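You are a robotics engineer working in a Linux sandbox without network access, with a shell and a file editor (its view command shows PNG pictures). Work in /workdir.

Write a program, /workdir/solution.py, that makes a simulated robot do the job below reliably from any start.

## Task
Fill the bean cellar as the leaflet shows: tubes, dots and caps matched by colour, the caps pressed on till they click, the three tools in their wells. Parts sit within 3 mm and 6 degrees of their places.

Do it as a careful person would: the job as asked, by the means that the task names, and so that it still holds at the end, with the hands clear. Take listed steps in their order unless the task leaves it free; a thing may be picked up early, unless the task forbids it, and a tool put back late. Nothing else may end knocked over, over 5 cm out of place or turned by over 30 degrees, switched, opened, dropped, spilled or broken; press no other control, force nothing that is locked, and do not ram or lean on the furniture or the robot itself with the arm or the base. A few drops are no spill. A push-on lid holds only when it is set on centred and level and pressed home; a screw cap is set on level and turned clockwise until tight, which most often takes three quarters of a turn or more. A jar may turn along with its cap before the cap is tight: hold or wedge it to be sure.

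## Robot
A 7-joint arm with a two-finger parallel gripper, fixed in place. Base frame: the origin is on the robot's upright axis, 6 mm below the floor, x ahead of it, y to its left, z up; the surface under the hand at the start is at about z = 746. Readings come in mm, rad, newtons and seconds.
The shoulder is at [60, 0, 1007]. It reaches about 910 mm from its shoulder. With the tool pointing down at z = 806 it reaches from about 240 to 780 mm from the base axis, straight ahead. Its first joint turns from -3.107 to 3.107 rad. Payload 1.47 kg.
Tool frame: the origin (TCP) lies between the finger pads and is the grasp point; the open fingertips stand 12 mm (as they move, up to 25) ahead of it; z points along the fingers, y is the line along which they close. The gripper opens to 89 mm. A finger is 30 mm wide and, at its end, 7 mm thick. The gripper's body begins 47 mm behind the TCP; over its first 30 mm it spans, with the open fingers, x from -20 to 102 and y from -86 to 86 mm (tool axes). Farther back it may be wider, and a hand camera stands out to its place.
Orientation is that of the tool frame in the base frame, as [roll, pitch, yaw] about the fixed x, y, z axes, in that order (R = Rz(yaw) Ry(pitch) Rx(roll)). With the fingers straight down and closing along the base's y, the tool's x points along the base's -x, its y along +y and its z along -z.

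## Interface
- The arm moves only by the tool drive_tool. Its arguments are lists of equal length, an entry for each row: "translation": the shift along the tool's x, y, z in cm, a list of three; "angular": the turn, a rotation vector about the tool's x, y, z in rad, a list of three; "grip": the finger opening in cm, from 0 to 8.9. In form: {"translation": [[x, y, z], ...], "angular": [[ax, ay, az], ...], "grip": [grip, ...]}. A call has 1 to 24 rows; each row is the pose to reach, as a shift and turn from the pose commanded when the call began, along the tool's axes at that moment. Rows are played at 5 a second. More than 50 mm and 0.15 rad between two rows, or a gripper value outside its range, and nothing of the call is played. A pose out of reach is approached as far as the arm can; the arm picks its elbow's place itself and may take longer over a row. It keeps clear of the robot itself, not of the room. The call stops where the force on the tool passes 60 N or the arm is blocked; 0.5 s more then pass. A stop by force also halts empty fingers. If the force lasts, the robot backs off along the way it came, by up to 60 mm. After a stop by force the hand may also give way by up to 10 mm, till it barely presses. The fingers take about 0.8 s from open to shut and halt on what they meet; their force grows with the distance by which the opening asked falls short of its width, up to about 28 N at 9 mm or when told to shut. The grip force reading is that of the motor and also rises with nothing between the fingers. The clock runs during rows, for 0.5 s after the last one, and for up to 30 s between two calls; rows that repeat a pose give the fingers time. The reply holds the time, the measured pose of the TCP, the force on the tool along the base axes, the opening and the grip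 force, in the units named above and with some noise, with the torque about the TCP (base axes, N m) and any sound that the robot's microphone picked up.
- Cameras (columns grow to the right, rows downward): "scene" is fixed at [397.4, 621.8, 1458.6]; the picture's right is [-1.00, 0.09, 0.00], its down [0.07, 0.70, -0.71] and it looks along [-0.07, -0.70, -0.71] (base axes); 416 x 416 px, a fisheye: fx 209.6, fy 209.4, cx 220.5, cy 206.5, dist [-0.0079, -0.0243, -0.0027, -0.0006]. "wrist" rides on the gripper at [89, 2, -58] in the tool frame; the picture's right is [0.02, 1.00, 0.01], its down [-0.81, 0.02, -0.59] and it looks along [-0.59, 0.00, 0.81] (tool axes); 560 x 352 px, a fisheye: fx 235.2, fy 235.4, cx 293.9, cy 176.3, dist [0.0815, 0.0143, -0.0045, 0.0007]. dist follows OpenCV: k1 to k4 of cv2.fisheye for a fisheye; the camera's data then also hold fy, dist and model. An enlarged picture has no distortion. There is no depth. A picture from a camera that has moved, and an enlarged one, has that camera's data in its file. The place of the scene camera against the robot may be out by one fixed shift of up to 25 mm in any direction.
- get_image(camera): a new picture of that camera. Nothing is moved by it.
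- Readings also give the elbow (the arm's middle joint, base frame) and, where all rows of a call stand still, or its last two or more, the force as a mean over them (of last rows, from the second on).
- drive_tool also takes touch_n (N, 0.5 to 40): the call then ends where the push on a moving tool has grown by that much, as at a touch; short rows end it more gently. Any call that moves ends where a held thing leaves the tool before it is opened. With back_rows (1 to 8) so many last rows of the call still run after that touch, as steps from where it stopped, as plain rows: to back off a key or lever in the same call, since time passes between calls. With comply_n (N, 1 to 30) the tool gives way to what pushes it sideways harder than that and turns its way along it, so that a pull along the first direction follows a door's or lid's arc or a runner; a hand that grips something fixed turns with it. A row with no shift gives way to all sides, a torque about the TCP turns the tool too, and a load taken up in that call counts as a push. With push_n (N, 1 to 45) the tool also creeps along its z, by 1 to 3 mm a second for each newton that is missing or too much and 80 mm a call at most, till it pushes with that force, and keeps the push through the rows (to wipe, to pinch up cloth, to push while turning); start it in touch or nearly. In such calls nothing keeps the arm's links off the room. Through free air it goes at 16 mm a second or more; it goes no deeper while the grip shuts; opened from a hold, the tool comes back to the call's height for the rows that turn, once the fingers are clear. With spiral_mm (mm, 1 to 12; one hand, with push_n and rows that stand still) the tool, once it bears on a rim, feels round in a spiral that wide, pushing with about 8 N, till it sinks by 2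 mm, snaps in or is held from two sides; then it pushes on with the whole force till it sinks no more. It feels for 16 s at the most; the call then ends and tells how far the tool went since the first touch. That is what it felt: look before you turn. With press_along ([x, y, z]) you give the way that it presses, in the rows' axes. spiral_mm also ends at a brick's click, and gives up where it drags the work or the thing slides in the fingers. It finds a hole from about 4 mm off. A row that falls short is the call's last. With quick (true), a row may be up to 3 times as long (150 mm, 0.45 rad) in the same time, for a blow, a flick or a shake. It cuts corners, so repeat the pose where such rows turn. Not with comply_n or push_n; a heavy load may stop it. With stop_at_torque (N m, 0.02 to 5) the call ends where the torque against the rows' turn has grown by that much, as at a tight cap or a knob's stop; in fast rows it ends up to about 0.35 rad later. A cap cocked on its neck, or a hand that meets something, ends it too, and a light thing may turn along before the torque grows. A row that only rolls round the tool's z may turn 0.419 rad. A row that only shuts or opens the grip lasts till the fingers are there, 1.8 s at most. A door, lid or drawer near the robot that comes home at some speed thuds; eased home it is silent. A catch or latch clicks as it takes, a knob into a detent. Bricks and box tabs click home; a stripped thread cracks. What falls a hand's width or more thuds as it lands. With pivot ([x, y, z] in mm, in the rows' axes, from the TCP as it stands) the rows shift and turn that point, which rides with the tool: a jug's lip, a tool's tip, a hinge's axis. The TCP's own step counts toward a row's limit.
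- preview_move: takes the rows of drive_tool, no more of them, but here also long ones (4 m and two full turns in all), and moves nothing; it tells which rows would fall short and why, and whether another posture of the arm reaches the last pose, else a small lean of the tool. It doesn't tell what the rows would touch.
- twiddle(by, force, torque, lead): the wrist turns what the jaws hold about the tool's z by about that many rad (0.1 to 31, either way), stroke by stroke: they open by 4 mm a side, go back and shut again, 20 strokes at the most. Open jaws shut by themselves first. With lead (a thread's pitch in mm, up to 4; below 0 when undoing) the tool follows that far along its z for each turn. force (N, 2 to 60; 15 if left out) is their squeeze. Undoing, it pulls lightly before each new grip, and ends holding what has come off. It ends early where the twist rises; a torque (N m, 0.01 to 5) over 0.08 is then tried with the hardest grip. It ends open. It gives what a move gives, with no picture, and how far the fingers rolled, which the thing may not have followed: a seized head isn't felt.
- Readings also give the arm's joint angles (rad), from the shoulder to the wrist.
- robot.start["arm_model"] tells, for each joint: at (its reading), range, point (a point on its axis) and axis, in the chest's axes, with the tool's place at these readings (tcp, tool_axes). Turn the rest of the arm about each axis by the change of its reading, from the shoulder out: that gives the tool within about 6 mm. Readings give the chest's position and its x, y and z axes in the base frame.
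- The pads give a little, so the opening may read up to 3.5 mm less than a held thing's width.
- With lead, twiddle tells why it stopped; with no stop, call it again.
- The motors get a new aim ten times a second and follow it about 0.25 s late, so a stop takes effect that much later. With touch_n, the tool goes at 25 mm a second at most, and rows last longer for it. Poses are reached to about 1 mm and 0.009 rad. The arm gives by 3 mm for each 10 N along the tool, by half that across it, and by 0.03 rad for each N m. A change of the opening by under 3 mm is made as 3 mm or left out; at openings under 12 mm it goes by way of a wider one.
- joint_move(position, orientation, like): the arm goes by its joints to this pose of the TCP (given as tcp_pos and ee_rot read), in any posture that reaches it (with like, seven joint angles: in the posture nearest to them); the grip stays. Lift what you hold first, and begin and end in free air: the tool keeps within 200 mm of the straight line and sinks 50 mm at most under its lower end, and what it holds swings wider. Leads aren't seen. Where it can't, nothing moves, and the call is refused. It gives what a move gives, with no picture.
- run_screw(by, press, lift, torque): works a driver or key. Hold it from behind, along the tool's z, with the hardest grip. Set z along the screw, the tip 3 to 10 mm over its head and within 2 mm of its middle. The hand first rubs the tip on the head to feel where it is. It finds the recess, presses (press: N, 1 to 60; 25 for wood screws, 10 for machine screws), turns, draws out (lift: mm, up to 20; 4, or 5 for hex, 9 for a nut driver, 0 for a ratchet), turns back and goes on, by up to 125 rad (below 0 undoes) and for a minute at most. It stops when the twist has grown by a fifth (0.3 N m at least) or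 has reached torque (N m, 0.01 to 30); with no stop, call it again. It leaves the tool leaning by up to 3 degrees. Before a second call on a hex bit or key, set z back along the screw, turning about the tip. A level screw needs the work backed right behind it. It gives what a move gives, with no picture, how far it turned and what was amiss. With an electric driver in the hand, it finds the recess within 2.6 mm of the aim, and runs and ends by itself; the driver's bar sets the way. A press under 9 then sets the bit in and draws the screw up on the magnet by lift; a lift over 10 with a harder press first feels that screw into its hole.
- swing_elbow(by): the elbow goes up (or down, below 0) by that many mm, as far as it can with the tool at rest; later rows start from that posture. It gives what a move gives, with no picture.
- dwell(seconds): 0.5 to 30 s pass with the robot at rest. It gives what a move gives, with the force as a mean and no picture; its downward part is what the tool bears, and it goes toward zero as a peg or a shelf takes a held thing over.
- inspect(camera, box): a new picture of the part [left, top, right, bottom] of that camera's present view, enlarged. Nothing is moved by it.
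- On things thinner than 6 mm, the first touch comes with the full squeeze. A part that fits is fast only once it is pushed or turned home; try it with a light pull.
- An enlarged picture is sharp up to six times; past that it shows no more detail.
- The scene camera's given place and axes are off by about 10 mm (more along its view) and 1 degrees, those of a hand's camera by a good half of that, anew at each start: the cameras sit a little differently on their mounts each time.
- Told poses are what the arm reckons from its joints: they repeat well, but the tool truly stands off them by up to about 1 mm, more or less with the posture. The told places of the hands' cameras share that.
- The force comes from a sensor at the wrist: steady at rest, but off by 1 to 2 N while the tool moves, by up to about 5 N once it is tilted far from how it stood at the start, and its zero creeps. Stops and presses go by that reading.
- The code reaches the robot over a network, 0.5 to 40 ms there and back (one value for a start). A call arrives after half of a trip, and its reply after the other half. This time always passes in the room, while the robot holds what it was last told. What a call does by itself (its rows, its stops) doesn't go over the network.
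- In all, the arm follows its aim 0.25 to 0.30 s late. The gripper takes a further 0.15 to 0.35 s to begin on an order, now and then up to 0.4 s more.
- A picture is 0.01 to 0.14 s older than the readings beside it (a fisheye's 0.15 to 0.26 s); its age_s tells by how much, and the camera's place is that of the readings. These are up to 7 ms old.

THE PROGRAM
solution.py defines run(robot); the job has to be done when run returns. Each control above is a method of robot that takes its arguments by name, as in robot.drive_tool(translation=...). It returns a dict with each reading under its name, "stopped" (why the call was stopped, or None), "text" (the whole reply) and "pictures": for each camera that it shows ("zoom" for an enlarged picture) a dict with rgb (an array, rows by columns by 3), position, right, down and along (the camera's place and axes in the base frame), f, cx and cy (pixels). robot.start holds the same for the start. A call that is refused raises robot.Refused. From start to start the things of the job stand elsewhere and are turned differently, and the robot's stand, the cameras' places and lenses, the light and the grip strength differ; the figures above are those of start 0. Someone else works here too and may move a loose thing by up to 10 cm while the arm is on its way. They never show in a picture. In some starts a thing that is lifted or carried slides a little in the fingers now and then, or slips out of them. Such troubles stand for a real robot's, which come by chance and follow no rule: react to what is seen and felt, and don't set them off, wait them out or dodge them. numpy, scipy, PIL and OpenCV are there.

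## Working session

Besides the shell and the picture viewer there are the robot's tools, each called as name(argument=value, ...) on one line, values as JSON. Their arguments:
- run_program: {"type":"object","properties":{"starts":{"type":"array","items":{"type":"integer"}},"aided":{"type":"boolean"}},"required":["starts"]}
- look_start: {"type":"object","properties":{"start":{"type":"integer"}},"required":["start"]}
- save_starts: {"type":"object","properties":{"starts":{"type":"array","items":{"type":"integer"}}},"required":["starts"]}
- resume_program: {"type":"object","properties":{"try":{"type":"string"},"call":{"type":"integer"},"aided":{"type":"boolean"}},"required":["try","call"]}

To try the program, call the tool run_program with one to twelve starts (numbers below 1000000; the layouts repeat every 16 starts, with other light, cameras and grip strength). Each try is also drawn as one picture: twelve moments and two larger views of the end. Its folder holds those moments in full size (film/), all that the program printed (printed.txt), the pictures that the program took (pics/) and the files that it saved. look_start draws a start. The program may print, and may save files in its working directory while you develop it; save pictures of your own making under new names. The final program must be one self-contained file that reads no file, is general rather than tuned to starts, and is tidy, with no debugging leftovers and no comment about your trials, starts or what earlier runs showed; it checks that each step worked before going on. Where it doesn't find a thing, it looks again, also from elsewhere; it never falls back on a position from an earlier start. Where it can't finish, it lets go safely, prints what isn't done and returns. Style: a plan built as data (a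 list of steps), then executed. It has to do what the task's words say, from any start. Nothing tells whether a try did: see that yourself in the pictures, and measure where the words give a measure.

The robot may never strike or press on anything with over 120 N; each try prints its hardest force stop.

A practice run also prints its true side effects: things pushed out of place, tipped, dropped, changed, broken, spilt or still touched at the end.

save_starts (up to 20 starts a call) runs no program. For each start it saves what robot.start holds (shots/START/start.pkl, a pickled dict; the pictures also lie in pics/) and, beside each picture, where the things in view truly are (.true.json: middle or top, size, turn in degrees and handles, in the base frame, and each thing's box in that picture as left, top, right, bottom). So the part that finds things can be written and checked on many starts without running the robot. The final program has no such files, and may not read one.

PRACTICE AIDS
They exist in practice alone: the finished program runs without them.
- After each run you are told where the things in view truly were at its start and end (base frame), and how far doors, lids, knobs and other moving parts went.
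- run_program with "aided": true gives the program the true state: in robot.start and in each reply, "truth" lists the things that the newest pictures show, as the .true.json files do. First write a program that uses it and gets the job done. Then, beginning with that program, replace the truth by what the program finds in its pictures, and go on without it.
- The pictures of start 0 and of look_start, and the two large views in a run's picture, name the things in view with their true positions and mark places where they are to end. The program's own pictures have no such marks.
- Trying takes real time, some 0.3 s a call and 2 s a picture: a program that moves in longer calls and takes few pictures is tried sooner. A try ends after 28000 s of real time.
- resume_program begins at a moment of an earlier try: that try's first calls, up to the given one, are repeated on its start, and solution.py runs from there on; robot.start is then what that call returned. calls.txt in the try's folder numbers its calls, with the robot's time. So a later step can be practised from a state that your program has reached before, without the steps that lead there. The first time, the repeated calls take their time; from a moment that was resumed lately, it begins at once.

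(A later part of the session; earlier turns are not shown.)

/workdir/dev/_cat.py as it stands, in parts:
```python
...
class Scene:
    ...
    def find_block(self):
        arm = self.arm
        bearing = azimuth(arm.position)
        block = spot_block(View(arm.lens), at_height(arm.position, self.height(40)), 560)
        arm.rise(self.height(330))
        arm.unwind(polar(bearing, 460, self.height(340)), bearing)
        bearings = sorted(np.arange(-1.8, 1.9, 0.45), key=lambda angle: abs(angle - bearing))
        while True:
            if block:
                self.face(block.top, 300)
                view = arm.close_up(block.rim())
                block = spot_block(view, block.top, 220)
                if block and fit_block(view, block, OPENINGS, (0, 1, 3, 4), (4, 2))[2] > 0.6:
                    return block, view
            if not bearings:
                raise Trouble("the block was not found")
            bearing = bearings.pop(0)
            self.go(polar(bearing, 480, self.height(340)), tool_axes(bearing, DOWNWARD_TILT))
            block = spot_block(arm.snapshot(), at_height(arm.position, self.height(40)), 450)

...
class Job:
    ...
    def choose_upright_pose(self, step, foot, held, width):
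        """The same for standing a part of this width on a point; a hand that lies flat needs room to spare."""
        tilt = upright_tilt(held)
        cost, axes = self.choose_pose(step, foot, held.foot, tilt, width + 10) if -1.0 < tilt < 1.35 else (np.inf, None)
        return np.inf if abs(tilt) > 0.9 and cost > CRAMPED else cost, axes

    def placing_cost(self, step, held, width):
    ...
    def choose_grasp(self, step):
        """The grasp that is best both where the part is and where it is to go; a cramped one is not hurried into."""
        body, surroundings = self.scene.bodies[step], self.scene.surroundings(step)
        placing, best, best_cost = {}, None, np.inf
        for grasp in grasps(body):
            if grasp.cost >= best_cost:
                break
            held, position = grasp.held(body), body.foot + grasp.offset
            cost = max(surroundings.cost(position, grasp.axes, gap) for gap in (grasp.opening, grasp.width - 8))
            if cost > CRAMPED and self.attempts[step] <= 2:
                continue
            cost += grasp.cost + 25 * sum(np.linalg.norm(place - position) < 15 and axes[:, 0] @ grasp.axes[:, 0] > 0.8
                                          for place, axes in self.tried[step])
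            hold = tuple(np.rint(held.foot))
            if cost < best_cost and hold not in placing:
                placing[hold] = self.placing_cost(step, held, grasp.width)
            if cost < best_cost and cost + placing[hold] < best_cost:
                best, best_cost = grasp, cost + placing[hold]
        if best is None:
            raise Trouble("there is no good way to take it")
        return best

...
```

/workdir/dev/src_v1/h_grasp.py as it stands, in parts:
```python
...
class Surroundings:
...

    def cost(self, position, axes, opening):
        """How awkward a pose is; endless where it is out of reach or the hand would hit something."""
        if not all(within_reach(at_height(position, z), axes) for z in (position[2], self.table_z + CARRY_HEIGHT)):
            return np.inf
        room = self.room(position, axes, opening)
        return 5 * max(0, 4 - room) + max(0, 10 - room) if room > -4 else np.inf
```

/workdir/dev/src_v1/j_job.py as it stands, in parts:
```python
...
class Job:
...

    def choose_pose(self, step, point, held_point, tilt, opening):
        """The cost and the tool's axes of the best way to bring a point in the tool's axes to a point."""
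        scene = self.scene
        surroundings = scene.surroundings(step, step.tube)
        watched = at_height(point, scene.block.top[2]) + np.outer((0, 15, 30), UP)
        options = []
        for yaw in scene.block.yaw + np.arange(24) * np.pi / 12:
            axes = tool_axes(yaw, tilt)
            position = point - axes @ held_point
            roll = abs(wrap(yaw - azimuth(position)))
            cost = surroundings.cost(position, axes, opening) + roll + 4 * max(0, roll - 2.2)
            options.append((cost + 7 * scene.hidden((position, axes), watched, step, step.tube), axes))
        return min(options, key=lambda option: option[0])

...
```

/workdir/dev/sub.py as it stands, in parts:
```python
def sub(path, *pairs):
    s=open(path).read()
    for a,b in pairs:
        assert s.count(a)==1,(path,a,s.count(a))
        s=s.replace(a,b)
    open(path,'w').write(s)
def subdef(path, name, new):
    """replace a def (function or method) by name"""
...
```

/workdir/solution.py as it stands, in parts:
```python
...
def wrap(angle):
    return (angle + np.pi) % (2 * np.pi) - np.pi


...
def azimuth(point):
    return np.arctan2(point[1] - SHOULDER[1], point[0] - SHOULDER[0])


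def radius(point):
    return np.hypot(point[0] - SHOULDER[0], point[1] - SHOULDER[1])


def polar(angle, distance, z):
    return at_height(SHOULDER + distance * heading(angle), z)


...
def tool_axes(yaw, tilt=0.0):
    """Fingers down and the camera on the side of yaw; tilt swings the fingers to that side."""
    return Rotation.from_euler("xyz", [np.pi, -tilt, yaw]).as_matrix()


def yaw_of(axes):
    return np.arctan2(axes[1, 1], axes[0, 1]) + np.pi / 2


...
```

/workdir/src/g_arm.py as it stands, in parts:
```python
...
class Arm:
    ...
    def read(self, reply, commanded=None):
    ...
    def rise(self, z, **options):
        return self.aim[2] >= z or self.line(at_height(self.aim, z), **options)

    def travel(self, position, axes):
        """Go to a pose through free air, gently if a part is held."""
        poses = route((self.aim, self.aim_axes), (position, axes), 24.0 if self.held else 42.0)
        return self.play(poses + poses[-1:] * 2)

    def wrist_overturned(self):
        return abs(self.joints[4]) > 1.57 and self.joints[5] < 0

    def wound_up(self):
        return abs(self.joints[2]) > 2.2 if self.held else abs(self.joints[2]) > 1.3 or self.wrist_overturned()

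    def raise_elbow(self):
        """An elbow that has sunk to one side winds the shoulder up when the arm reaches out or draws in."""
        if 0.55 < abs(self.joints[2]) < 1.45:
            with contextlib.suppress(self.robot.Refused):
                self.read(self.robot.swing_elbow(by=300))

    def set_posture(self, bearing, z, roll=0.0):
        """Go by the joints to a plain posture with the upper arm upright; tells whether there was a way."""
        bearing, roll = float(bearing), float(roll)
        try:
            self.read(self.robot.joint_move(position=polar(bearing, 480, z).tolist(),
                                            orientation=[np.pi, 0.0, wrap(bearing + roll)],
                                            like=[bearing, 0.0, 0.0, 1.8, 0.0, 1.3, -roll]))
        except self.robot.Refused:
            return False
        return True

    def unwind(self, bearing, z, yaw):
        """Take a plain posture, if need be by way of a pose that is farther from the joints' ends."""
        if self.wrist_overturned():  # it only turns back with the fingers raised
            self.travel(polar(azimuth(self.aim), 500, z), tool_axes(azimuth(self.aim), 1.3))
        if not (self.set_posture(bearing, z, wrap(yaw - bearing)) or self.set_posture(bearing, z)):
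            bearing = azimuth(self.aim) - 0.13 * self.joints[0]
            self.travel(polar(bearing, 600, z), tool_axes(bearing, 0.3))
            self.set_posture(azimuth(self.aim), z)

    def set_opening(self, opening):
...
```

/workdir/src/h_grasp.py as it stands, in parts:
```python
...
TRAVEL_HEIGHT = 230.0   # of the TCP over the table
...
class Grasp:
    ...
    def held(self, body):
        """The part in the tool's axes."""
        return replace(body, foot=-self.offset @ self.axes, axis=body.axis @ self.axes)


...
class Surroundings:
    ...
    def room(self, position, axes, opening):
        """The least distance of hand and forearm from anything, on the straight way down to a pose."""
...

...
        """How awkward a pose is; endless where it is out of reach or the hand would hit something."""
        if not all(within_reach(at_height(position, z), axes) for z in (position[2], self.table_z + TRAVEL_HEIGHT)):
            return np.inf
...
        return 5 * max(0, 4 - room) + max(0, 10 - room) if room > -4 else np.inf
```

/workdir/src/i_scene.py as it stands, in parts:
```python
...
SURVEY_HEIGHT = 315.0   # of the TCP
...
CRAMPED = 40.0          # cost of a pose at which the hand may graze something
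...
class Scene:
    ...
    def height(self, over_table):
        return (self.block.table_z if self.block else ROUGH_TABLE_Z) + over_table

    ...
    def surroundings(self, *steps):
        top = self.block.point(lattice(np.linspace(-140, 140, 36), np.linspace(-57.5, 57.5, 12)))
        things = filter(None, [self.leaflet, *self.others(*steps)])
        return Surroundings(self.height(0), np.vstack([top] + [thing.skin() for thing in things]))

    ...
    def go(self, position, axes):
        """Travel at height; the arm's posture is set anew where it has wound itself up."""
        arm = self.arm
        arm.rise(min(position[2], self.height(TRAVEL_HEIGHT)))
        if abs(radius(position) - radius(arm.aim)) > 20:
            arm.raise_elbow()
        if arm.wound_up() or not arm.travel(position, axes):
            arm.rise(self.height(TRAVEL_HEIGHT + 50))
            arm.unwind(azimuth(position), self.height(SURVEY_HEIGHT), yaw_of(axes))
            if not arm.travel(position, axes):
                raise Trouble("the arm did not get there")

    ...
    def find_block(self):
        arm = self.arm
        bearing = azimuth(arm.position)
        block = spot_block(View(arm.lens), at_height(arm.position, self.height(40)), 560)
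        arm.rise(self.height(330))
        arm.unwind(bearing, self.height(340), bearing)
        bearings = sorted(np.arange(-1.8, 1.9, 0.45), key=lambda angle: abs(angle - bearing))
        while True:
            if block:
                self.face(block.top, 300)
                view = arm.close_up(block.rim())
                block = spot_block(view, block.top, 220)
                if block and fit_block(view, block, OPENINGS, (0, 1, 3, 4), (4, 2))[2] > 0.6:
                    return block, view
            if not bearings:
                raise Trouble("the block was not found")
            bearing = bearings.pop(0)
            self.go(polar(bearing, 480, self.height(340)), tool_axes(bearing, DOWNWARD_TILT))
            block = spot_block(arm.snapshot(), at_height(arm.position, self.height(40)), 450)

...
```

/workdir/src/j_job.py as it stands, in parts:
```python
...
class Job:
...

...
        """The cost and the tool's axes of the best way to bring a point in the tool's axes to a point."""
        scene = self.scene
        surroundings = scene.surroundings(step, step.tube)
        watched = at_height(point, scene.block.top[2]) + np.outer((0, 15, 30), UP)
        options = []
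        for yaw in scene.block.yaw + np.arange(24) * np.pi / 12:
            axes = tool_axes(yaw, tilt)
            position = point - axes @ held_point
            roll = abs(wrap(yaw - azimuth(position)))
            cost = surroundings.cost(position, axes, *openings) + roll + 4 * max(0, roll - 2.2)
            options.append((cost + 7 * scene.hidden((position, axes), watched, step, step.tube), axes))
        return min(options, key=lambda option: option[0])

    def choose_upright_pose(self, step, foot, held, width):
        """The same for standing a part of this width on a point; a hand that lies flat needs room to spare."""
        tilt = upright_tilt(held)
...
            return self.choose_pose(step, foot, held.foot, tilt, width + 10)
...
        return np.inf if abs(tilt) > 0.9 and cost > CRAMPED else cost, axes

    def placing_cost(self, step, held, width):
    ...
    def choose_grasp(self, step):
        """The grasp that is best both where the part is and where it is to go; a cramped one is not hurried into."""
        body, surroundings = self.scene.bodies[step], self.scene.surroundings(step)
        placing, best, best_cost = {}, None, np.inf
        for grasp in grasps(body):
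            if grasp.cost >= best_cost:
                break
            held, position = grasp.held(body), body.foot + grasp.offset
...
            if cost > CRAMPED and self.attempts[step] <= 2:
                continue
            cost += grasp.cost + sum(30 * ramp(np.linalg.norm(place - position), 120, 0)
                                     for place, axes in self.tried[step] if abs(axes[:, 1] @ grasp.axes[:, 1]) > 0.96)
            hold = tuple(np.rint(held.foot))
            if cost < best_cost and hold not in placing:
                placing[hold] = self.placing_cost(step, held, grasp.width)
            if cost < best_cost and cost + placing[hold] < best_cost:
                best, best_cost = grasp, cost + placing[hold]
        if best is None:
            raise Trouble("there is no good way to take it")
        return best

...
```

```bash
cd /workdir && grep -v "   d \|viewpoints\|block True" runs/026_start145/trace.txt | awk -F'[][ ]' '$2>=60 && $2<=290' | cut -c1-190 | head -120
```

```text
[60 110s] measure verify tube 0.82 d [ 0.7 -0.1 -0.1] ax [-0.1 -0. ] mid [387.6 297.5 797.5] /0 T[387 298 797]/0
[60 110s] PERFORM orange tube
[60 110s] grasp [-180.  -11.   77.] az 77 open 44 room 120.4
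[65 119s] measure reach_for tube 0.86 d [-0.1 -0.9 -2.3] ax [ 0.  -0.1] mid [216.4 691.4 785.8] /0 T[216 691 785]/0
[68 125s] measure reach_for tube 0.83 d [-0.1 -0.2  0.1] ax [-0.  0.] mid [216.3 691.  785.7] /0 T[216 691 785]/0
[73 136s] TROUBLE go it slipped out of the fingers
[73 136s] PERFORM orange tube
[73 136s] SEEK orange tube
[73 136s] CONFIRM orange tube
[85 156s]    j 0 [  91.   478.9 1056.7] F [0 0 0] w 18.3 J [0.  0.3 0.  1.4 1. ] T[408 491 756]/90
[88 161s] best [('0.28', [217, 685, 777], 11), ('0.27', [218, 686, 777], 11), ('0.17', [223, 687, 786], 11), ('0.17', [212, 697, 783], 11), ('0.15', [216, 683, 777], 0), ('0.14', [211, 690, 
[88 161s] best [('0.33', [218, 685, 777], 15), ('0.33', [227, 680, 779], 17)] next 0.00
[88 161s] measure confirm tube 0.00 d [-1.5 -6.  -4. ] ax [ 0. -0.] mid [214.8 685.  781.6] /0 T[408 491 756]/90
[88 161s] measure confirm tube 0.00 d [-3. -3.  4.] ax [ 0. -0.] mid [213.3 688.  789.6] /0 T[408 491 756]/90
[88 161s] measure confirm tube 0.03 d [-2.6 -6.6 -3.1] ax [-0. -0.] mid [213.7 684.3 782.5] /0 T[408 491 756]/90
[88 161s] measure confirm tube 0.00 d [-4.5 -3.   3. ] ax [-5. -0.] mid [215.4 682.7 779.8] /20 T[408 491 756]/90
[88 161s] measure confirm tube 0.00 d [4.5 4.5 4.5] ax [ 5. -5.] mid [219.2 692.6 781.8] /10 T[408 491 756]/90
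[88 161s] measure confirm tube 0.07 d [-0.2 -0.7 -1.4] ax [-3.6 -3.7] mid [220.1 686.5 776.2] /18 T[408 491 756]/90
[88 161s] measure confirm tube 0.00 d [ 1.5 -4.5 -4.5] ax [ 5. -5.] mid [227.6 677.3 774.6] /11 T[408 491 756]/90
[88 161s] measure confirm tube 0.00 d [-1.5 -1.5  3. ] ax [ 5. -5.] mid [222.9 681.4 780.6] /11 T[408 491 756]/90
[88 161s] measure confirm tube 0.07 d [ 1.1 -1.   1.7] ax [-2.3 -4.4] mid [229.  681.5 780.8] /18 T[408 491 756]/90
[88 161s] CONFIRM orange tube
[100 186s] best [('0.74', [418, 332, 789], 11), ('0.74', [418, 332, 789], 11), ('0.72', [418, 334, 789], 11), ('0.69', [418, 330, 789], 11), ('0.64', [418, 330, 789], 11), ('0.49', [417, 331
[100 186s] best [('1.03', [419, 333, 787], 16), ('1.03', [417, 332, 783], 23)] next 0.00
[100 186s] measure confirm tube 0.06 d [-4.7 -7.  -6. ] ax [0. 0.] mid [412.1 324.3 791.7] /0 T[408 491 756]/90
[100 186s] measure confirm tube 0.12 d [-0.6  2.1 -5.8] ax [-0.1 -0. ] mid [416.2 333.4 791.9] /0 T[408 491 756]/90
[100 186s] measure confirm tube 0.12 d [ 2.1 -0.5 -6.1] ax [0.1 0.1] mid [418.8 330.7 791.6] /0 T[408 491 756]/90
[100 186s] measure confirm tube 0.24 d [  0.6   1.4 -19.4] ax [2.1 5.6] mid [415.4 327.2 768.5] /21 T[408 491 756]/90
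[100 186s] measure confirm tube 0.09 d [-2.  -0.5 -8.9] ax [-2.2 -1.7] mid [416.5 331.  778.3] /13 T[408 491 756]/90
[100 186s] measure confirm tube 0.11 d [ 0.4 -2.  -8.9] ax [ 3.7 -5.9] mid [416.1 331.5 778.4] /14 T[408 491 756]/90
[100 186s] measure confirm tube 0.26 d [ 1.2  0.5 -4.5] ax [-0.2 -0.7] mid [416.4 331.6 778.5] /22 T[408 491 756]/90
[100 186s] measure confirm tube 0.08 d [ 5.9  0.7 -6.2] ax [6.7 1.8] mid [417.4 330.3 777. ] /29 T[408 491 756]/90
[100 186s] measure confirm tube 0.10 d [ 1.8 -3.5  3.2] ax [ 0.2 -3.9] mid [419.1 331.2 786.3] /21 T[408 491 756]/90
[121 226s] best [('0.25', [409, 492, 758], 86), ('0.14', [401, 501, 755], 93), ('0.11', [424, 486, 756], 77), ('0.11', [405, 499, 753], 78)] next 0.09
[121 226s] CONFIRM orange tube
[132 269s] best [('1.17', [409, 490, 758], 86), ('0.98', [407, 491, 756], 97), ('0.88', [424, 497, 756], 94), ('0.84', [409, 491, 755], 87), ('0.80', [412, 491, 754], 77), ('0.77', [424, 496
[132 269s] best [('1.45', [408, 491, 756], 92), ('0.95', [423, 497, 755], 94)] next 0.00
[132 269s] measure confirm tube 0.72 d [ 3.5 -1.  -1.7] ax [ 4.2 -1.6] mid [408.4 491.  756.6] /89 T[408 491 756]/90
[132 269s] measure confirm tube 0.84 d [ 0.7  0.2 -0.2] ax [1.3 0.2] mid [408.2 491.  756.4] /91 T[408 491 756]/90
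[132 269s] measure confirm tube 0.70 d [-0.9 -0.4  0.1] ax [-1.5 -0.5] mid [408.3 491.  756.6] /89 T[408 491 756]/90
[132 269s] measure confirm tube 0.72 d [-2.1 -0.6  0.3] ax [-2.3 -0.9] mid [408.4 490.9 756.6] /90 T[408 491 756]/90
[132 269s] measure confirm tube 0.84 d [ 0.6  0.2 -0.2] ax [1.2 0.2] mid [408.2 491.  756.4] /91 T[408 491 756]/90
[132 269s] measure confirm tube 0.70 d [-0.9 -0.4  0.1] ax [-1.5 -0.5] mid [408.3 491.  756.6] /89 T[408 491 756]/90
[132 269s] measure confirm tube 0.53 d [ 3.2  2.5 -0.2] ax [3.2 2.3] mid [423.1 497.6 757.4] /90 T[408 491 756]/90
[132 269s] measure confirm tube 0.53 d [-0.   0.3  0.3] ax [0.4 0.3] mid [422.8 497.7 757.2] /90 T[408 491 756]/90
[132 269s] measure confirm tube 0.48 d [-0.2 -0.5 -0. ] ax [-0.4 -0.1] mid [423.  497.3 757. ] /90 T[408 491 756]/90
[132 269s] REFIND_BLOCK
[135 283s] grasp [180.   0.  23.] az 57 open 44 room 7.0
[138 290s] measure reach_for tube 0.72 d [-0.  -0.3  0.1] ax [-1.2 -0.3] mid [408.2 490.8 756.7] /90 T[408 491 756]/90
[140 295s] measure reach_for tube 0.76 d [ 0.   0.4 -0.3] ax [0.2 0.1] mid [407.9 491.  756.8] /90 T[408 491 756]/90
[142 299s] measure reach_for tube 0.70 d [ 0.4 -0.2 -0.6] ax [0. 0.] mid [407.5 490.5 756.6] /90 T[408 491 756]/90
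[144 302s] SET_DOWN
[150 321s] TROUBLE hover held like this, there is no room for the hand at its place
[150 321s] PERFORM yellow tube
[150 321s] grasp [180.   0.  20.] az 20 open 44 room 27.9
[155 330s] measure reach_for tube 0.86 d [-3.4 -0.7  2.3] ax [-0.2 -0. ] mid [612.5 205.  790.4] /0 T[612 205 790]/0
[158 335s] measure reach_for tube 0.78 d [0.1 0.2 0.4] ax [0.2 0.1] mid [612.5 205.2 791. ] /0 T[612 205 790]/0
[163 344s] measure gauge_held tube 0.69 d [ 0.1 -0.2  0. ] ax [ 0.  -0.2] mid [447.7 365.5 908.8] /0 T[448 366 908]/0
[163 344s] held [-0.3 -0.1 79.1] 0.0 mid [447.7 365.5 908.7] T[448 366 908]/0
[168 352s] ENTER yellow tube
[169 352s] measure gauge_held tube 0.67 d [ 0.6 -0.2  0.2] ax [0.  0.1] mid [447.8 364.8 834.1] /0 T[447 365 833]/0
[169 352s] held [ 0.2  0.2 79.1] -0.1 mid [447.6 364.8 834. ] T[447 365 833]/0
[171 357s] depth 7.69 off [-0.6  0.2]
[171 357s] depth 7.69 off [-0.6  0.2]
[172 361s] depth 27.89 off [ 0.4 -0.3]
[175 364s] measure verify tube 0.86 d [-0.   0.7 -0.3] ax [-0.2  0. ] mid [446.6 365.7 797.3] /0 T[446 366 797]/0
[175 364s] PERFORM orange tube
[175 364s] SEEK orange tube
[175 364s] CONFIRM orange tube
[187 383s] best [('1.24', [498, 352, 797], 90), ('1.23', [497, 351, 793], 82), ('1.18', [498, 352, 799], 101), ('0.98', [500, 353, 797], 93), ('0.96', [498, 352, 792], 79), ('0.84', [487, 36
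[187 383s] best [('1.74', [497, 351, 796], 90), ('0.99', [488, 364, 795], 88)] next 0.00
[187 383s] measure confirm tube 0.80 d [1.4 1.4 0.4] ax [3.5 3.3] mid [497.8 351.9 797. ] /90 T[497 352 795]/90
[187 383s] measure confirm tube 0.74 d [-0.   0.2  0.1] ax [ 0.7 -0.6] mid [497.7 352.1 796.4] /89 T[497 352 795]/90
[187 383s] measure confirm tube 0.85 d [-0.3  0.3  0. ] ax [-0.2  0.2] mid [497.8 351.9 796.6] /90 T[497 352 795]/90
[187 383s] measure confirm tube 0.80 d [ 1.2 -1.1  0.1] ax [-0.3 -0.9] mid [497.8 351.9 797. ] /90 T[497 352 795]/90
[187 383s] measure confirm tube 0.74 d [-0.1  0.2  0.1] ax [ 0.7 -0.6] mid [497.7 352.1 796.4] /89 T[497 352 795]/90
[187 383s] measure confirm tube 0.85 d [-0.4  0.4  0. ] ax [-0.2  0.2] mid [497.8 351.9 796.6] /90 T[497 352 795]/90
[187 383s] measure confirm tube 0.58 d [ 0.1  1.3 -0.7] ax [ 2.8 -1.7] mid [487.4 364.5 797.6] /91 T[497 352 795]/90
[187 383s] measure confirm tube 0.52 d [-0.5  1.1 -0.4] ax [-0.4  1.1] mid [487.2 364.8 798.2] /90 T[497 352 795]/90
[187 383s] measure confirm tube 0.53 d [-1.2  2.2  1.4] ax [-1.   2.2] mid [488.5 363.5 798.9] /89 T[497 352 795]/90
[187 383s] REFIND_BLOCK
[190 396s] grasp [-158.   21.  138.] az 34 open 44 room -1.7
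[193 408s] measure reach_for tube 0.75 d [0.8 0.2 0.7] ax [ 0.2 -0.2] mid [497.9 353.  796.9] /90 T[497 352 795]/90
[195 412s] measure reach_for tube 0.73 d [-0.5  0.2  0.2] ax [-0.1  0.1] mid [497.6 352.8 796.4] /90 T[497 352 795]/90
[197 415s] measure reach_for tube 0.80 d [-0.2  0.  -0.7] ax [0. 0.] mid [497.8 352.4 796.4] /90 T[497 352 795]/90
[203 427s] measure gauge_held tube 0.88 d [ 0.7 -0.6 -0. ] ax [-0.2 -0. ] mid [418.2 331.4 920.5] /0 T[418 332 920]/0
[203 427s] held [-43.2   0.6  46.3] 66.8 mid [418.2 331.4 920.5] T[418 332 920]/0
[208 435s] ENTER orange tube
[209 435s] measure gauge_held tube 0.86 d [-0.3  0.2 -0.4] ax [-0. -0.] mid [416.8 331.1 834.5] /0 T[417 332 835]/0
[209 435s] held [-43.4   0.5  46.1] 66.7 mid [416.8 331.  834.7] T[417 332 835]/0
[211 439s] depth -0.93 off [0.1 0.2]
[214 442s] depth -0.68 off [-0.3  0.4]
[217 446s] depth -0.58 off [-0.4 -0.6]
[219 447s] measure gauge_held tube 0.86 d [ 0.1 -0.2 -0. ] ax [0.2 0.1] mid [414.  331.3 828.7] /0 T[414 332 829]/0
[219 447s] held [-43.5   0.7  46. ] 66.9 mid [414.  331.3 828.8] T[414 332 829]/0
[221 450s] depth -0.37 off [-0.2 -0.1]
[224 454s] depth -0.27 off [ 0.3 -0.7]
[227 458s] depth -0.29 off [0.1 0.7]
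[229 459s] measure gauge_held tube 0.89 d [-0.4  0.2 -0.3] ax [-0. -0.] mid [416.1 330.8 828.8] /0 T[416 331 829]/0
[229 459s] held [-43.7   0.5  45.7] 66.8 mid [416.1 330.7 828.9] T[416 331 829]/0
[231 462s] depth 0.38 off [0.4 0.3]
[234 470s] depth 12.04 off [ 1.3 -0.4]
[234 470s] depth 12.04 off [ 1.3 -0.4]
[235 472s] depth 12.24 off [ 1.3 -0.2]
[235 472s] TROUBLE place it stuck on the way in
[235 472s] PERFORM orange tube
[236 472s] MOVED red bean tube [386.0, 299.0, 797.0] [386.0, 298.0, 903.0] 1 tcp was [400.6 315.4 827.8]
[238 475s] measure gauge_held tube 0.84 d [ 0.8 -0.2 -0. ] ax [ 2.9 -0.1] mid [415.3 330.8 919.4] /3 T[415 331 920]/3
[238 475s] held [-44.7   0.6  43.2] 69.7 mid [415.4 330.8 919.4] T[415 331 920]/3
[241 478s] MOVED red bean tube [386.0, 297.0, 901.0] [387.0, 297.0, 889.0] 2 tcp was [399.5 312.2 933. ]
[242 478s] MOVED red bean tube [387.0, 297.0, 889.0] [386.0, 297.0, 815.0] 2 tcp was [399.9 312.8 920.7]
[242 482s] ENTER orange tube
[243 482s] measure gauge_held tube 0.82 d [0.3 0.1 0.1] ax [ 0.1 -0.1] mid [416.5 330.9 833.7] /0 T[417 331 834]/0
[243 482s] held [-44.6   0.4  43.3] 69.8 mid [416.5 330.9 833.6] T[417 331 834]/0
[244 482s] MOVED red bean tube [386.0, 297.0, 815.0] [386.0, 296.0, 808.0] 2 tcp was [399.5 312.3 846.5]
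[245 484s] MOVED red bean tube [386.0, 296.0, 808.0] [386.0, 297.0, 799.0] 2 tcp was [398.5 311.8 840. ]
[245 487s] depth 7.59 off [ 0.2 -0.2]
[245 487s] depth 7.59 off [ 0.2 -0.2]
[246 488s] depth 9.49 off [0.3 0. ]
[246 488s] TROUBLE place it stuck on the way in
```

```bash
cd /workdir && python3 - <<'E'
import sys; sys.path.insert(0,'dev')
from sub import *
subdef('src/g_arm.py', 'unwind', '''    def raise_elbow(self):
        """An elbow that has sunk to one side winds the shoulder up when the arm reaches out or draws in."""
        if 0.55 < abs(self.joints[2]) < 1.45:
            with contextlib.suppress(self.robot.Refused):
                self.read(self.robot.swing_elbow(by=300))

    def set_posture(self, bearing, z, roll=0.0):
        """Go by the joints to a plain posture with the upper arm upright; tells whether there was a way."""
        bearing, roll = float(bearing), float(roll)
        try:
            self.read(self.robot.joint_move(position=polar(bearing, 480, z).tolist(),
                                            orientation=[np.pi, 0.0, wrap(bearing + roll)],
                                            like=[bearing, 0.0, 0.0, 1.8, 0.0, 1.3, -roll]))
        except self.robot.Refused:
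            return False
        return True

    def unwind(self, bearing, z, yaw):
        """Take a plain posture, if need be by way of a pose that is farther from the joints' ends."""
        if self.wrist_overturned():  # it only turns back with the fingers raised
            self.travel(polar(azimuth(self.aim), 500, z), tool_axes(azimuth(self.aim), 1.3))
        if not (self.set_posture(bearing, z, wrap(yaw - bearing)) or self.set_posture(bearing, z)):
            bearing = azimuth(self.aim) - 0.13 * self.joints[0]
            self.travel(polar(bearing, 600, z), tool_axes(bearing, 0.3))
            self.set_posture(azimuth(self.aim), z)
''')
sub('src/i_scene.py', ('''        if arm.wound_up() or not arm.travel(position, axes):
            arm.rise(self.height(TRAVEL_HEIGHT + 50))
            arm.unwind(polar(azimuth(position), 480, self.height(SURVEY_HEIGHT)), yaw_of(axes))
''', '''        if abs(radius(position) - radius(arm.aim)) > 20:
            arm.raise_elbow()
        if arm.wound_up() or not arm.travel(position, axes):
            arm.rise(self.height(TRAVEL_HEIGHT + 50))
            arm.unwind(azimuth(position), self.height(SURVEY_HEIGHT), yaw_of(axes))
'''), ("arm.unwind(polar(bearing, 460, self.height(340)), bearing)", "arm.unwind(bearing, self.height(340), bearing)"))
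sub('src/h_grasp.py', ('''    def cost(self, position, axes, opening):''', '''    def cost(self, position, axes, *openings):'''),
 ("        room = self.room(position, axes, opening)\n", "        room = min(self.room(position, axes, opening) for opening in openings)\n"))
sub('src/j_job.py', ("def choose_pose(self, step, point, held_point, tilt, opening):", "def choose_pose(self, step, point, held_point, tilt, *openings):"),
 ("cost = surroundings.cost(position, axes, opening) + roll + 4", "cost = surroundings.cost(position, axes, *openings) + roll + 4"),
 ('''        cost, axes = self.choose_pose(step, foot, held.foot, tilt, width + 10) if -1.0 < tilt < 1.35 else (np.inf, None)
        return np.inf if abs(tilt) > 0.9 and cost > CRAMPED else cost, axes
''', '''        if abs(tilt) <= 0.75:
            return self.choose_pose(step, foot, held.foot, tilt, width + 10)
        if not -1.0 < tilt < 1.35:
            return np.inf, None
        cost, axes = self.choose_pose(step, foot, held.foot, tilt, width + 10, width - 8)
        return np.inf if abs(tilt) > 0.9 and cost > CRAMPED else cost, axes
'''),
 ("cost = max(surroundings.cost(position, grasp.axes, gap) for gap in (grasp.opening, grasp.width - 8))", "cost = surroundings.cost(position, grasp.axes, grasp.opening, grasp.width - 8)"))
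E
cat src/*.py dev/stress.py > solution.py; python3 -m py_compile solution.py && grep -c raise_elbow solution.py
```

```text
4
```

run_program(starts=[6,1,2])

```text
start 6: the program ran to its end; ended at 701 s after 251 calls; force stops 0; side effects: none; picture: runs/028_start6/film.png
truly, at the start (base frame, mm): bean cellar block middle [480.0, 198.0, 757.0], turned -4.0 degrees; red bean tube middle [851.0, 117.0, 786.0], turned 17.0 degrees; orange bean tube middle [199.0, 503.0, 781.0], turned 123.0 degrees; yellow bean tube middle [254.0, 568.0, 781.0], turned -135.0 degrees; green bean tube middle [809.0, 62.0, 786.0], turned -145.0 degrees; blue bean tube middle [757.0, 100.0, 786.0], turned -90.0 degrees; purple bean tube middle [799.0, 156.0, 786.0], turned 98.0 degrees; bean funnel middle [341.0, 467.0, 772.0], turned 49.0 degrees; bean mister middle [706.0, 139.0, 779.0], turned 159.0 degrees; grinder brush middle [740.0, -5.0, 784.0], turned -71.0 degrees; red tube cap middle [347.0, 339.0, 762.0], turned 137.0 degrees; orange tube cap middle [316.0, 282.0, 762.0], turned -60.0 degrees; yellow tube cap middle [221.0, 409.0, 762.0], turned -46.0 degrees; green tube cap middle [246.0, 315.0, 762.0], turned 38.0 degrees; blue tube cap middle [299.0, 383.0, 762.0], turned 180.0 degrees; purple tube cap middle [178.0, 349.0, 762.0], turned -108.0 degrees
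truly, at the end (base frame, mm): bean cellar block middle [480.0, 198.0, 757.0], turned -4.0 degrees; red bean tube middle [851.0, 117.0, 786.0], turned 17.0 degrees; orange bean tube middle [199.0, 503.0, 781.0], turned 123.0 degrees; yellow bean tube middle [254.0, 568.0, 781.0], turned -135.0 degrees; green bean tube middle [809.0, 62.0, 786.0], turned -145.0 degrees; blue bean tube middle [757.0, 100.0, 786.0], turned -90.0 degrees; purple bean tube middle [799.0, 156.0, 786.0], turned 98.0 degrees; bean funnel middle [341.0, 467.0, 772.0], turned 49.0 degrees; bean mister middle [706.0, 139.0, 779.0], turned 159.0 degrees; grinder brush middle [740.0, -5.0, 784.0], turned -71.0 degrees; red tube cap middle [347.0, 339.0, 762.0], turned 137.0 degrees; orange tube cap middle [316.0, 282.0, 762.0], turned -60.0 degrees; yellow tube cap middle [221.0, 409.0, 762.0], turned -46.0 degrees; green tube cap middle [246.0, 315.0, 762.0], turned 38.0 degrees; blue tube cap middle [299.0, 383.0, 762.0], turned 180.0 degrees; purple tube cap middle [178.0, 349.0, 762.0], turned -108.0 degrees
  jm [ 1.6 -0.6 -1.   2.  -0.5  1.5 -2.4] [ 0.5  0.  -0.2  1.7  0.   1.4 -0. ]
  swing [ 0.5  0.5 -0.8  1.6 -0.2  1.3  1.8] [-0.1  0.4 -0.1  1.6 -0.5  1.4  2. ] moved [ 0.  -0.1  0.7]
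  swing [-0.1 -0.5  1.2  2.2 -0.1  1.3  1.9] [ 0.3 -0.3  0.9  2.2 -0.3  1.3  2.1] moved [-0.1  0.   0. ]
  swing [ 1.4 -0.2 -0.6  2.2  0.2  1.1 -1.5] [ 1.4 -0.2 -0.6  2.2  0.2  1.1 -1.5] moved [-0.1  0.   0. ]
  swing [ 1.4  0.1 -0.6  2.   0.8  0.9 -1.6] [ 1.4  0.1 -0.6  2.   0.8  0.9 -1.6] moved [0.1 0.  0. ]
  swing [-1.3 -0.6  0.9  2.7 -0.3  0.2  1. ] [-0.9 -0.4  0.4  2.7 -0.9  0.4  1.5] moved [0.  0.2 0.2]
  swing [ 0.1 -0.2  0.8  2.4 -0.4  0.5  1. ] [ 0.1 -0.2  0.8  2.4 -0.4  0.5  1. ] moved [-0.2  0.   0.3]
  swing [ 0.4 -0.6  0.7  2.4  0.4  1.2  1.6] [ 0.7 -0.4  0.4  2.4  0.2  1.2  1.8] moved [ 0.2 -0.3 -0.5]
  swing [ 0.8 -0.5 -0.8  2.4 -0.1  1.  -1.1] [ 0.5 -0.4 -0.5  2.4  0.1  1.  -1.3] moved [-0.2  0.5  0. ]
  swing [ 0.5 -0.9  1.   2.9  0.8  0.3  0. ] [ 1.  -0.7  0.2  2.9 -0.8  0.3  1.2] moved [0.2 0.1 0. ]
  swing [ 0.5  0.9 -0.9  1.2  0.4  0.8  0.4] [ 0.2  0.7 -0.3  1.2 -0.2  0.8  0.7] moved [-0.1  0.4 -0.2]
  swing [ 1.5 -0.7 -1.   2.7  0.   0.3 -0.9] [ 1.1 -0.4 -0.6  2.6  0.8  0.5 -1.5] moved [0.1 0.  0.2]
  swing [ 0.8 -0.6 -0.6  2.5 -1.   0.9  1.4] [ 0.4 -0.5 -0.3  2.5 -0.8  0.8  1.3] moved [-0.6  0.  -0.6]
  swing [ 1.2 -0.5 -0.9  2.3 -0.4  1.2 -2. ] [ 0.9 -0.4 -0.6  2.3 -0.2  1.1 -2.2] moved [-0.4 -0.2 -0.1]
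  swing [ 0.9  0.8 -1.   1.4  0.1  1.   1.2] [ 0.3  0.6 -0.1  1.4 -0.5  1.1  1.6] moved [0.1 0.3 1.2]
  jm [-0.6 -0.5  1.1  2.2  0.   0.8  1. ] [-0.6 -0.   0.1  1.8 -0.   1.4  0.8]
  swing [ 0.3 -0.8 -1.1  2.8 -1.   0.2  0.1] [-0.1 -0.6 -0.3  2.9  0.8  0.2 -1.2] moved [0.1 0.1 0. ]
  swing [ 1.   0.4 -0.7  1.6  0.3  1.3  0.2] [ 0.7  0.3 -0.4  1.6  0.1  1.2  0.2] moved [-0.1  0.1  0.2]
  swing [ 0.2  0.4 -0.7  1.5  0.3  1.3  0.2] [ 0.   0.4 -0.5  1.5  0.2  1.3  0.3] moved [-0.1  0.1  0.3]
RESULT new {'drive_tool': 114, 'joint_move': 2, 'swing_elbow': 17}
  jm [-0.2 -0.3  0.2  2.3  0.4  0.7 -0.6] [ 0.   0.   0.1  1.7 -0.   1.4  0. ]
  jm [ 2.8 -0.4 -2.   1.6 -0.4  1.4  1. ] [ 0.3  0.  -0.2  1.8 -0.   1.4 -0.4]
  jm [ 2.2 -0.7 -2.   1.6 -0.6  0.7 -0. ] [ 1.1  0.  -0.1  1.8 -0.   1.4  0.5]
RESULT old {'drive_tool': 115, 'joint_move': 3}

start 1: the program ran to its end; ended at 766 s after 257 calls; force stops 0; side effects: none; picture: runs/028_start1/film.png
truly, at the start (base frame, mm): bean cellar block middle [482.0, 363.0, 761.0], turned 48.0 degrees; red bean tube middle [662.0, 164.0, 790.0], turned -11.0 degrees; orange bean tube middle [216.0, 691.0, 785.0], turned 48.0 degrees; yellow bean tube middle [612.0, 205.0, 790.0], turned -35.0 degrees; green bean tube middle [617.0, 110.0, 790.0], turned -131.0 degrees; blue bean tube middle [567.0, 152.0, 790.0], turned 113.0 degrees; purple bean tube middle [667.0, 68.0, 790.0], turned 166.0 degrees; bean funnel middle [221.0, 497.0, 776.0], turned 140.0 degrees; bean mister middle [761.0, 204.0, 783.0], turned 9.0 degrees; grinder brush middle [685.0, 269.0, 788.0], turned 90.0 degrees; red tube cap middle [308.0, 561.0, 766.0], turned -7.0 degrees; orange tube cap middle [295.0, 640.0, 766.0], turned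 6.0 degrees; yellow tube cap middle [251.0, 591.0, 766.0], turned 77.0 degrees; green tube cap middle [325.0, 511.0, 766.0], turned 142.0 degrees; blue tube cap middle [373.0, 540.0, 766.0], turned 84.0 degrees; purple tube cap middle [347.0, 611.0, 766.0], turned -147.0 degrees
truly, at the end (base frame, mm): bean cellar block middle [482.0, 363.0, 761.0], turned 48.0 degrees; red bean tube middle [662.0, 164.0, 790.0], turned -11.0 degrees; orange bean tube middle [216.0, 691.0, 785.0], turned 48.0 degrees; yellow bean tube middle [612.0, 205.0, 790.0], turned -35.0 degrees; green bean tube middle [617.0, 110.0, 790.0], turned -131.0 degrees; blue bean tube middle [567.0, 152.0, 790.0], turned 113.0 degrees; purple bean tube middle [667.0, 68.0, 790.0], turned 166.0 degrees; bean funnel middle [221.0, 497.0, 776.0], turned 140.0 degrees; bean mister middle [761.0, 204.0, 783.0], turned 9.0 degrees; grinder brush middle [685.0, 269.0, 788.0], turned 90.0 degrees; red tube cap middle [308.0, 561.0, 766.0], turned -7.0 degrees; orange tube cap middle [295.0, 640.0, 766.0], turned 6.0 degrees; yellow tube cap middle [251.0, 591.0, 766.0], turned 77.0 degrees; green tube cap middle [325.0, 511.0, 766.0], turned 142.0 degrees; blue tube cap middle [373.0, 540.0, 766.0], turned 84.0 degrees; purple tube cap middle [347.0, 611.0, 766.0], turned -147.0 degrees
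  jm [ 1.5 -0.1  0.   1.8  0.   1.4 -1.7] [ 1.4  0.   0.1  1.7  0.   1.4 -0. ]
  swing [ 0.4  0.5 -0.6  1.5  0.3  1.3 -0.7] [ 0.2  0.4 -0.3  1.5  0.1  1.3 -0.6] moved [ 0.8 -0.4  0.2]
  swing [ 0.2  0.5 -0.6  1.5 -0.3  1.4  1.9] [-0.   0.4 -0.4  1.5 -0.4  1.4  1.9] moved [-0.1 -0.2  0. ]
  jm [-0.8 -0.2  2.   2.  -0.1  0.5  0.4] [-0.4 -0.   0.3  1.8  0.   1.4 -0. ]
  swing [ 0.2  0.2  0.7  1.8 -0.2  1.5 -0.3] [ 0.2  0.2  0.7  1.8 -0.2  1.5 -0.3] moved [ 0.1 -0.1  0. ]
  swing [ 0.6  0.5  0.7  1.5 -0.4  1.5 -0.3] [ 0.8  0.4  0.5  1.5 -0.3  1.5 -0.3] moved [0.3 0.1 0. ]
  swing [ 0.2  0.6  0.7  1.6 -0.5  0.5  0.2] [ 0.3  0.5  0.5  1.6 -0.3  0.5  0.1] moved [-0.3  0.1 -0.2]
  swing [-0.  -0.5  0.9  2.5  1.4  0.6 -1.5] [ 0.4 -0.3  0.5  2.5  1.3  0.4 -1.4] moved [ 0.1 -0.1 -0.3]
  swing [-0.3  0.6  1.   1.7 -0.2  0.7 -0.7] [ 0.1  0.4  0.4  1.7  0.3  0.7 -1. ] moved [-0.3 -0.1  0. ]
  swing [ 0.7  0.6  0.6  1.5  0.5  0.6 -1.3] [ 0.8  0.6  0.4  1.5  0.7  0.7 -1.4] moved [-0.3  0.4  0.2]
  swing [ 0.4  0.8 -0.8  1.4 -0.2  0.6  1.1] [ 0.2  0.7 -0.5  1.4 -0.5  0.7  1.2] moved [ 0.1 -0.1  1.3]
RESULT new {'drive_tool': 122, 'joint_move': 2, 'swing_elbow': 9}
  jm [ 0.7  0.1 -0.9  2.  -0.8  0.6  1.2] [ 0.2  0.  -0.5  1.7  0.   1.4  0. ]
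  jm [-1.3  0.6  2.1  2.6 -0.5  0.2 -0.1] [ 0.4  0.   0.1  1.8 -0.   1.4  0.7]
RESULT old {'drive_tool': 122, 'joint_move': 2}

start 2: the program ran to its end; ended at 716 s after 246 calls; force stops 0; side effects: none; picture: runs/028_start2/film.png
truly, at the start (base frame, mm): bean cellar block middle [396.0, 279.0, 753.0], turned 55.0 degrees; red bean tube middle [344.0, 499.0, 781.0], turned -87.0 degrees; orange bean tube middle [205.0, 532.0, 781.0], turned -157.0 degrees; yellow bean tube middle [252.0, 490.0, 781.0], turned -28.0 degrees; green bean tube middle [297.0, 541.0, 781.0], turned -177.0 degrees; blue bean tube middle [299.0, 449.0, 781.0], turned -133.0 degrees; purple bean tube middle [250.0, 583.0, 781.0], turned -40.0 degrees; bean funnel middle [720.0, 125.0, 767.0], turned 74.0 degrees; bean mister middle [161.0, 581.0, 769.0], turned -146.0 degrees; grinder brush middle [227.0, 390.0, 779.0], turned 43.0 degrees; red tube cap middle [613.0, -14.0, 757.0], turned 77.0 degrees; orange tube cap middle [650.0, 51.0, 757.0], turned -61.0 degrees; yellow tube cap middle [623.0, 91.0, 757.0], turned -24.0 degrees; green tube cap middle [652.0, -42.0, 757.0], turned 80.0 degrees; blue tube cap middle [585.0, 40.0, 757.0], turned -24.0 degrees; purple tube cap middle [690.0, 14.0, 757.0], turned 32.0 degrees
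truly, at the end (base frame, mm): bean cellar block middle [396.0, 279.0, 753.0], turned 55.0 degrees; red bean tube middle [344.0, 499.0, 781.0], turned -87.0 degrees; orange bean tube middle [205.0, 532.0, 781.0], turned -157.0 degrees; yellow bean tube middle [252.0, 490.0, 781.0], turned -28.0 degrees; green bean tube middle [297.0, 541.0, 781.0], turned -177.0 degrees; blue bean tube middle [299.0, 449.0, 781.0], turned -133.0 degrees; purple bean tube middle [250.0, 583.0, 781.0], turned -40.0 degrees; bean funnel middle [720.0, 125.0, 767.0], turned 74.0 degrees; bean mister middle [161.0, 581.0, 769.0], turned -146.0 degrees; grinder brush middle [227.0, 390.0, 779.0], turned 43.0 degrees; red tube cap middle [613.0, -14.0, 757.0], turned 77.0 degrees; orange tube cap middle [650.0, 51.0, 757.0], turned -61.0 degrees; yellow tube cap middle [623.0, 91.0, 757.0], turned -24.0 degrees; green tube cap middle [652.0, -42.0, 757.0], turned 80.0 degrees; blue tube cap middle [585.0, 40.0, 757.0], turned -24.0 degrees; purple tube cap middle [690.0, 14.0, 757.0], turned 32.0 degrees
  jm [ 0.9 -0.5  0.   2.2  0.   1.4 -2.2] [ 0.9  0.   0.1  1.7 -0.   1.4  0. ]
  swing [ 0.3  0.6 -0.6  1.5  1.3  0.8 -1.5] [ 0.3  0.6 -0.5  1.5  1.2  0.7 -1.4] moved [-0.1 -0.8  0.4]
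  swing [ 0.7 -0.4 -1.   2.2 -0.3  1.2  0.8] [-0.1 -0.2 -0.3  2.2 -0.   1.1  0.6] moved [ 0.1  0.1 -0.1]
  swing [ 0.3 -0.8  0.8  2.8  0.3  0.3  0.5] [ 0.9 -0.6  0.1  2.8 -0.9  0.5  1.3] moved [-0.5  0.4  0.3]
  swing [-0.   0.6  0.7  1.3 -0.4  1.4  0.9] [ 0.1  0.6  0.5  1.3 -0.3  1.4  0.9] moved [ 1.1 -0.7  1.3]
  swing [ 0.4  0.5  0.9  1.5 -0.4  1.3  0.4] [ 1.1  0.3  0.1  1.5 -0.   1.3  0.2] moved [ 0.2 -0.4  0.2]
  swing [ 1.   0.2 -1.4  1.9  0.3  1.2  2.1] [ 0.8  0.1 -1.2  1.9  0.1  1.2  2.2] moved [0.2 0.2 0.1]
  swing [ 1.9 -0.2 -1.   2.5 -0.4 -0.1  0.1] [ 2.  -0.2 -1.   2.5 -0.4 -0.1  0.1] moved [ 0.1 -0.3 -0.2]
  jm [ 2.7 -0.6 -2.2  1.2 -0.5  1.5 -0.2] [ 1.2  0.  -0.1  1.8 -0.   1.4 -0.9]
  swing [ 0.6 -0.6 -0.7  2.4 -0.4  1.2  0.2] [ 0.4 -0.5 -0.5  2.4 -0.3  1.2  0. ] moved [ 0.1  0.  -0.3]
  swing [ 0.   0.5 -1.   1.6  0.7  2.  -2.8] [-0.2  0.4 -0.7  1.7  0.6  1.9 -2.7] moved [-0.4 -0.1 -0.1]
  swing [ 0.1  0.4 -0.7  1.7  0.6  1.3 -1.8] [-0.2  0.3 -0.4  1.7  0.4  1.2 -1.7] moved [-0.1  0.   0.3]
  swing [ 0.6  0.5  0.9  1.7 -1.   0.7  1. ] [ 1.   0.4  0.4  1.8 -0.6  0.6  0.8] moved [-0.1  0.  -0.5]
  swing [ 0.7 -0.3 -1.1  2.4 -0.4  0.3  0.1] [ 0.5 -0.3 -1.   2.5 -0.3  0.3 -0. ] moved [ 0.1  0.1 -0.1]
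  swing [ 0.2  0.  -0.6  2.  -0.   1.1  1.5] [ 0.2  0.  -0.6  2.   0.   1.1  1.5] moved [ 0.   0.  -0.3]
  swing [-0.4  0.5 -0.6  1.5  0.8  1.5 -2.1] [-0.5  0.5 -0.4  1.5  0.7  1.5 -2.1] moved [0.  0.3 0.3]
  swing [ 0.2  0.8  0.8  1.4 -0.6  0.4  0. ] [ 0.6  0.6  0.1  1.4  0.4  0.3 -0.6] moved [-0.1  0.3  0.8]
  swing [ 0.8  0.4  0.6  1.6 -0.2  1.2 -0.6] [ 0.8  0.4  0.6  1.6 -0.2  1.2 -0.6] moved [0. 0. 0.]
  jm [-1.9  1.   2.3  2.7 -0.5  0.5 -0.4] [-0.5  0.   0.4  1.8  0.   1.4  0.3]
RESULT new {'drive_tool': 110, 'joint_move': 3, 'swing_elbow': 16}
  jm [-0.3  0.4  0.4  1.3 -0.3  1.2  0.5] [-0.2  0.   0.1  1.7 -0.   1.4  0. ]
  jm [-1.3 -0.8  1.2  2.4  0.3  0.4  0.6] [0.3 0.  0.1 1.8 0.  1.4 0.7]
  jm [ 2.5  0.6 -2.5  2.3  0.3  1.3  0. ] [ 0.5  0.  -0.2  1.8  0.   1.4  0.4]
  jm [ 0.4  0.6 -1.3  1.5  0.9  1.6 -1.9] [-0.2  0.  -0.1  1.8  0.   1.4  0.6]
  jm [-0.3  0.8  1.7  1.7 -0.6  1.4 -1. ] [-0.5  0.   0.1  1.8  0.   1.4 -0. ]
  jm [-1.8  1.1  2.2  2.7 -0.7  0.6 -0.2] [-0.2  0.   0.1  1.8  0.   1.4  0.3]
RESULT old {'drive_tool': 111, 'joint_move': 6}
```

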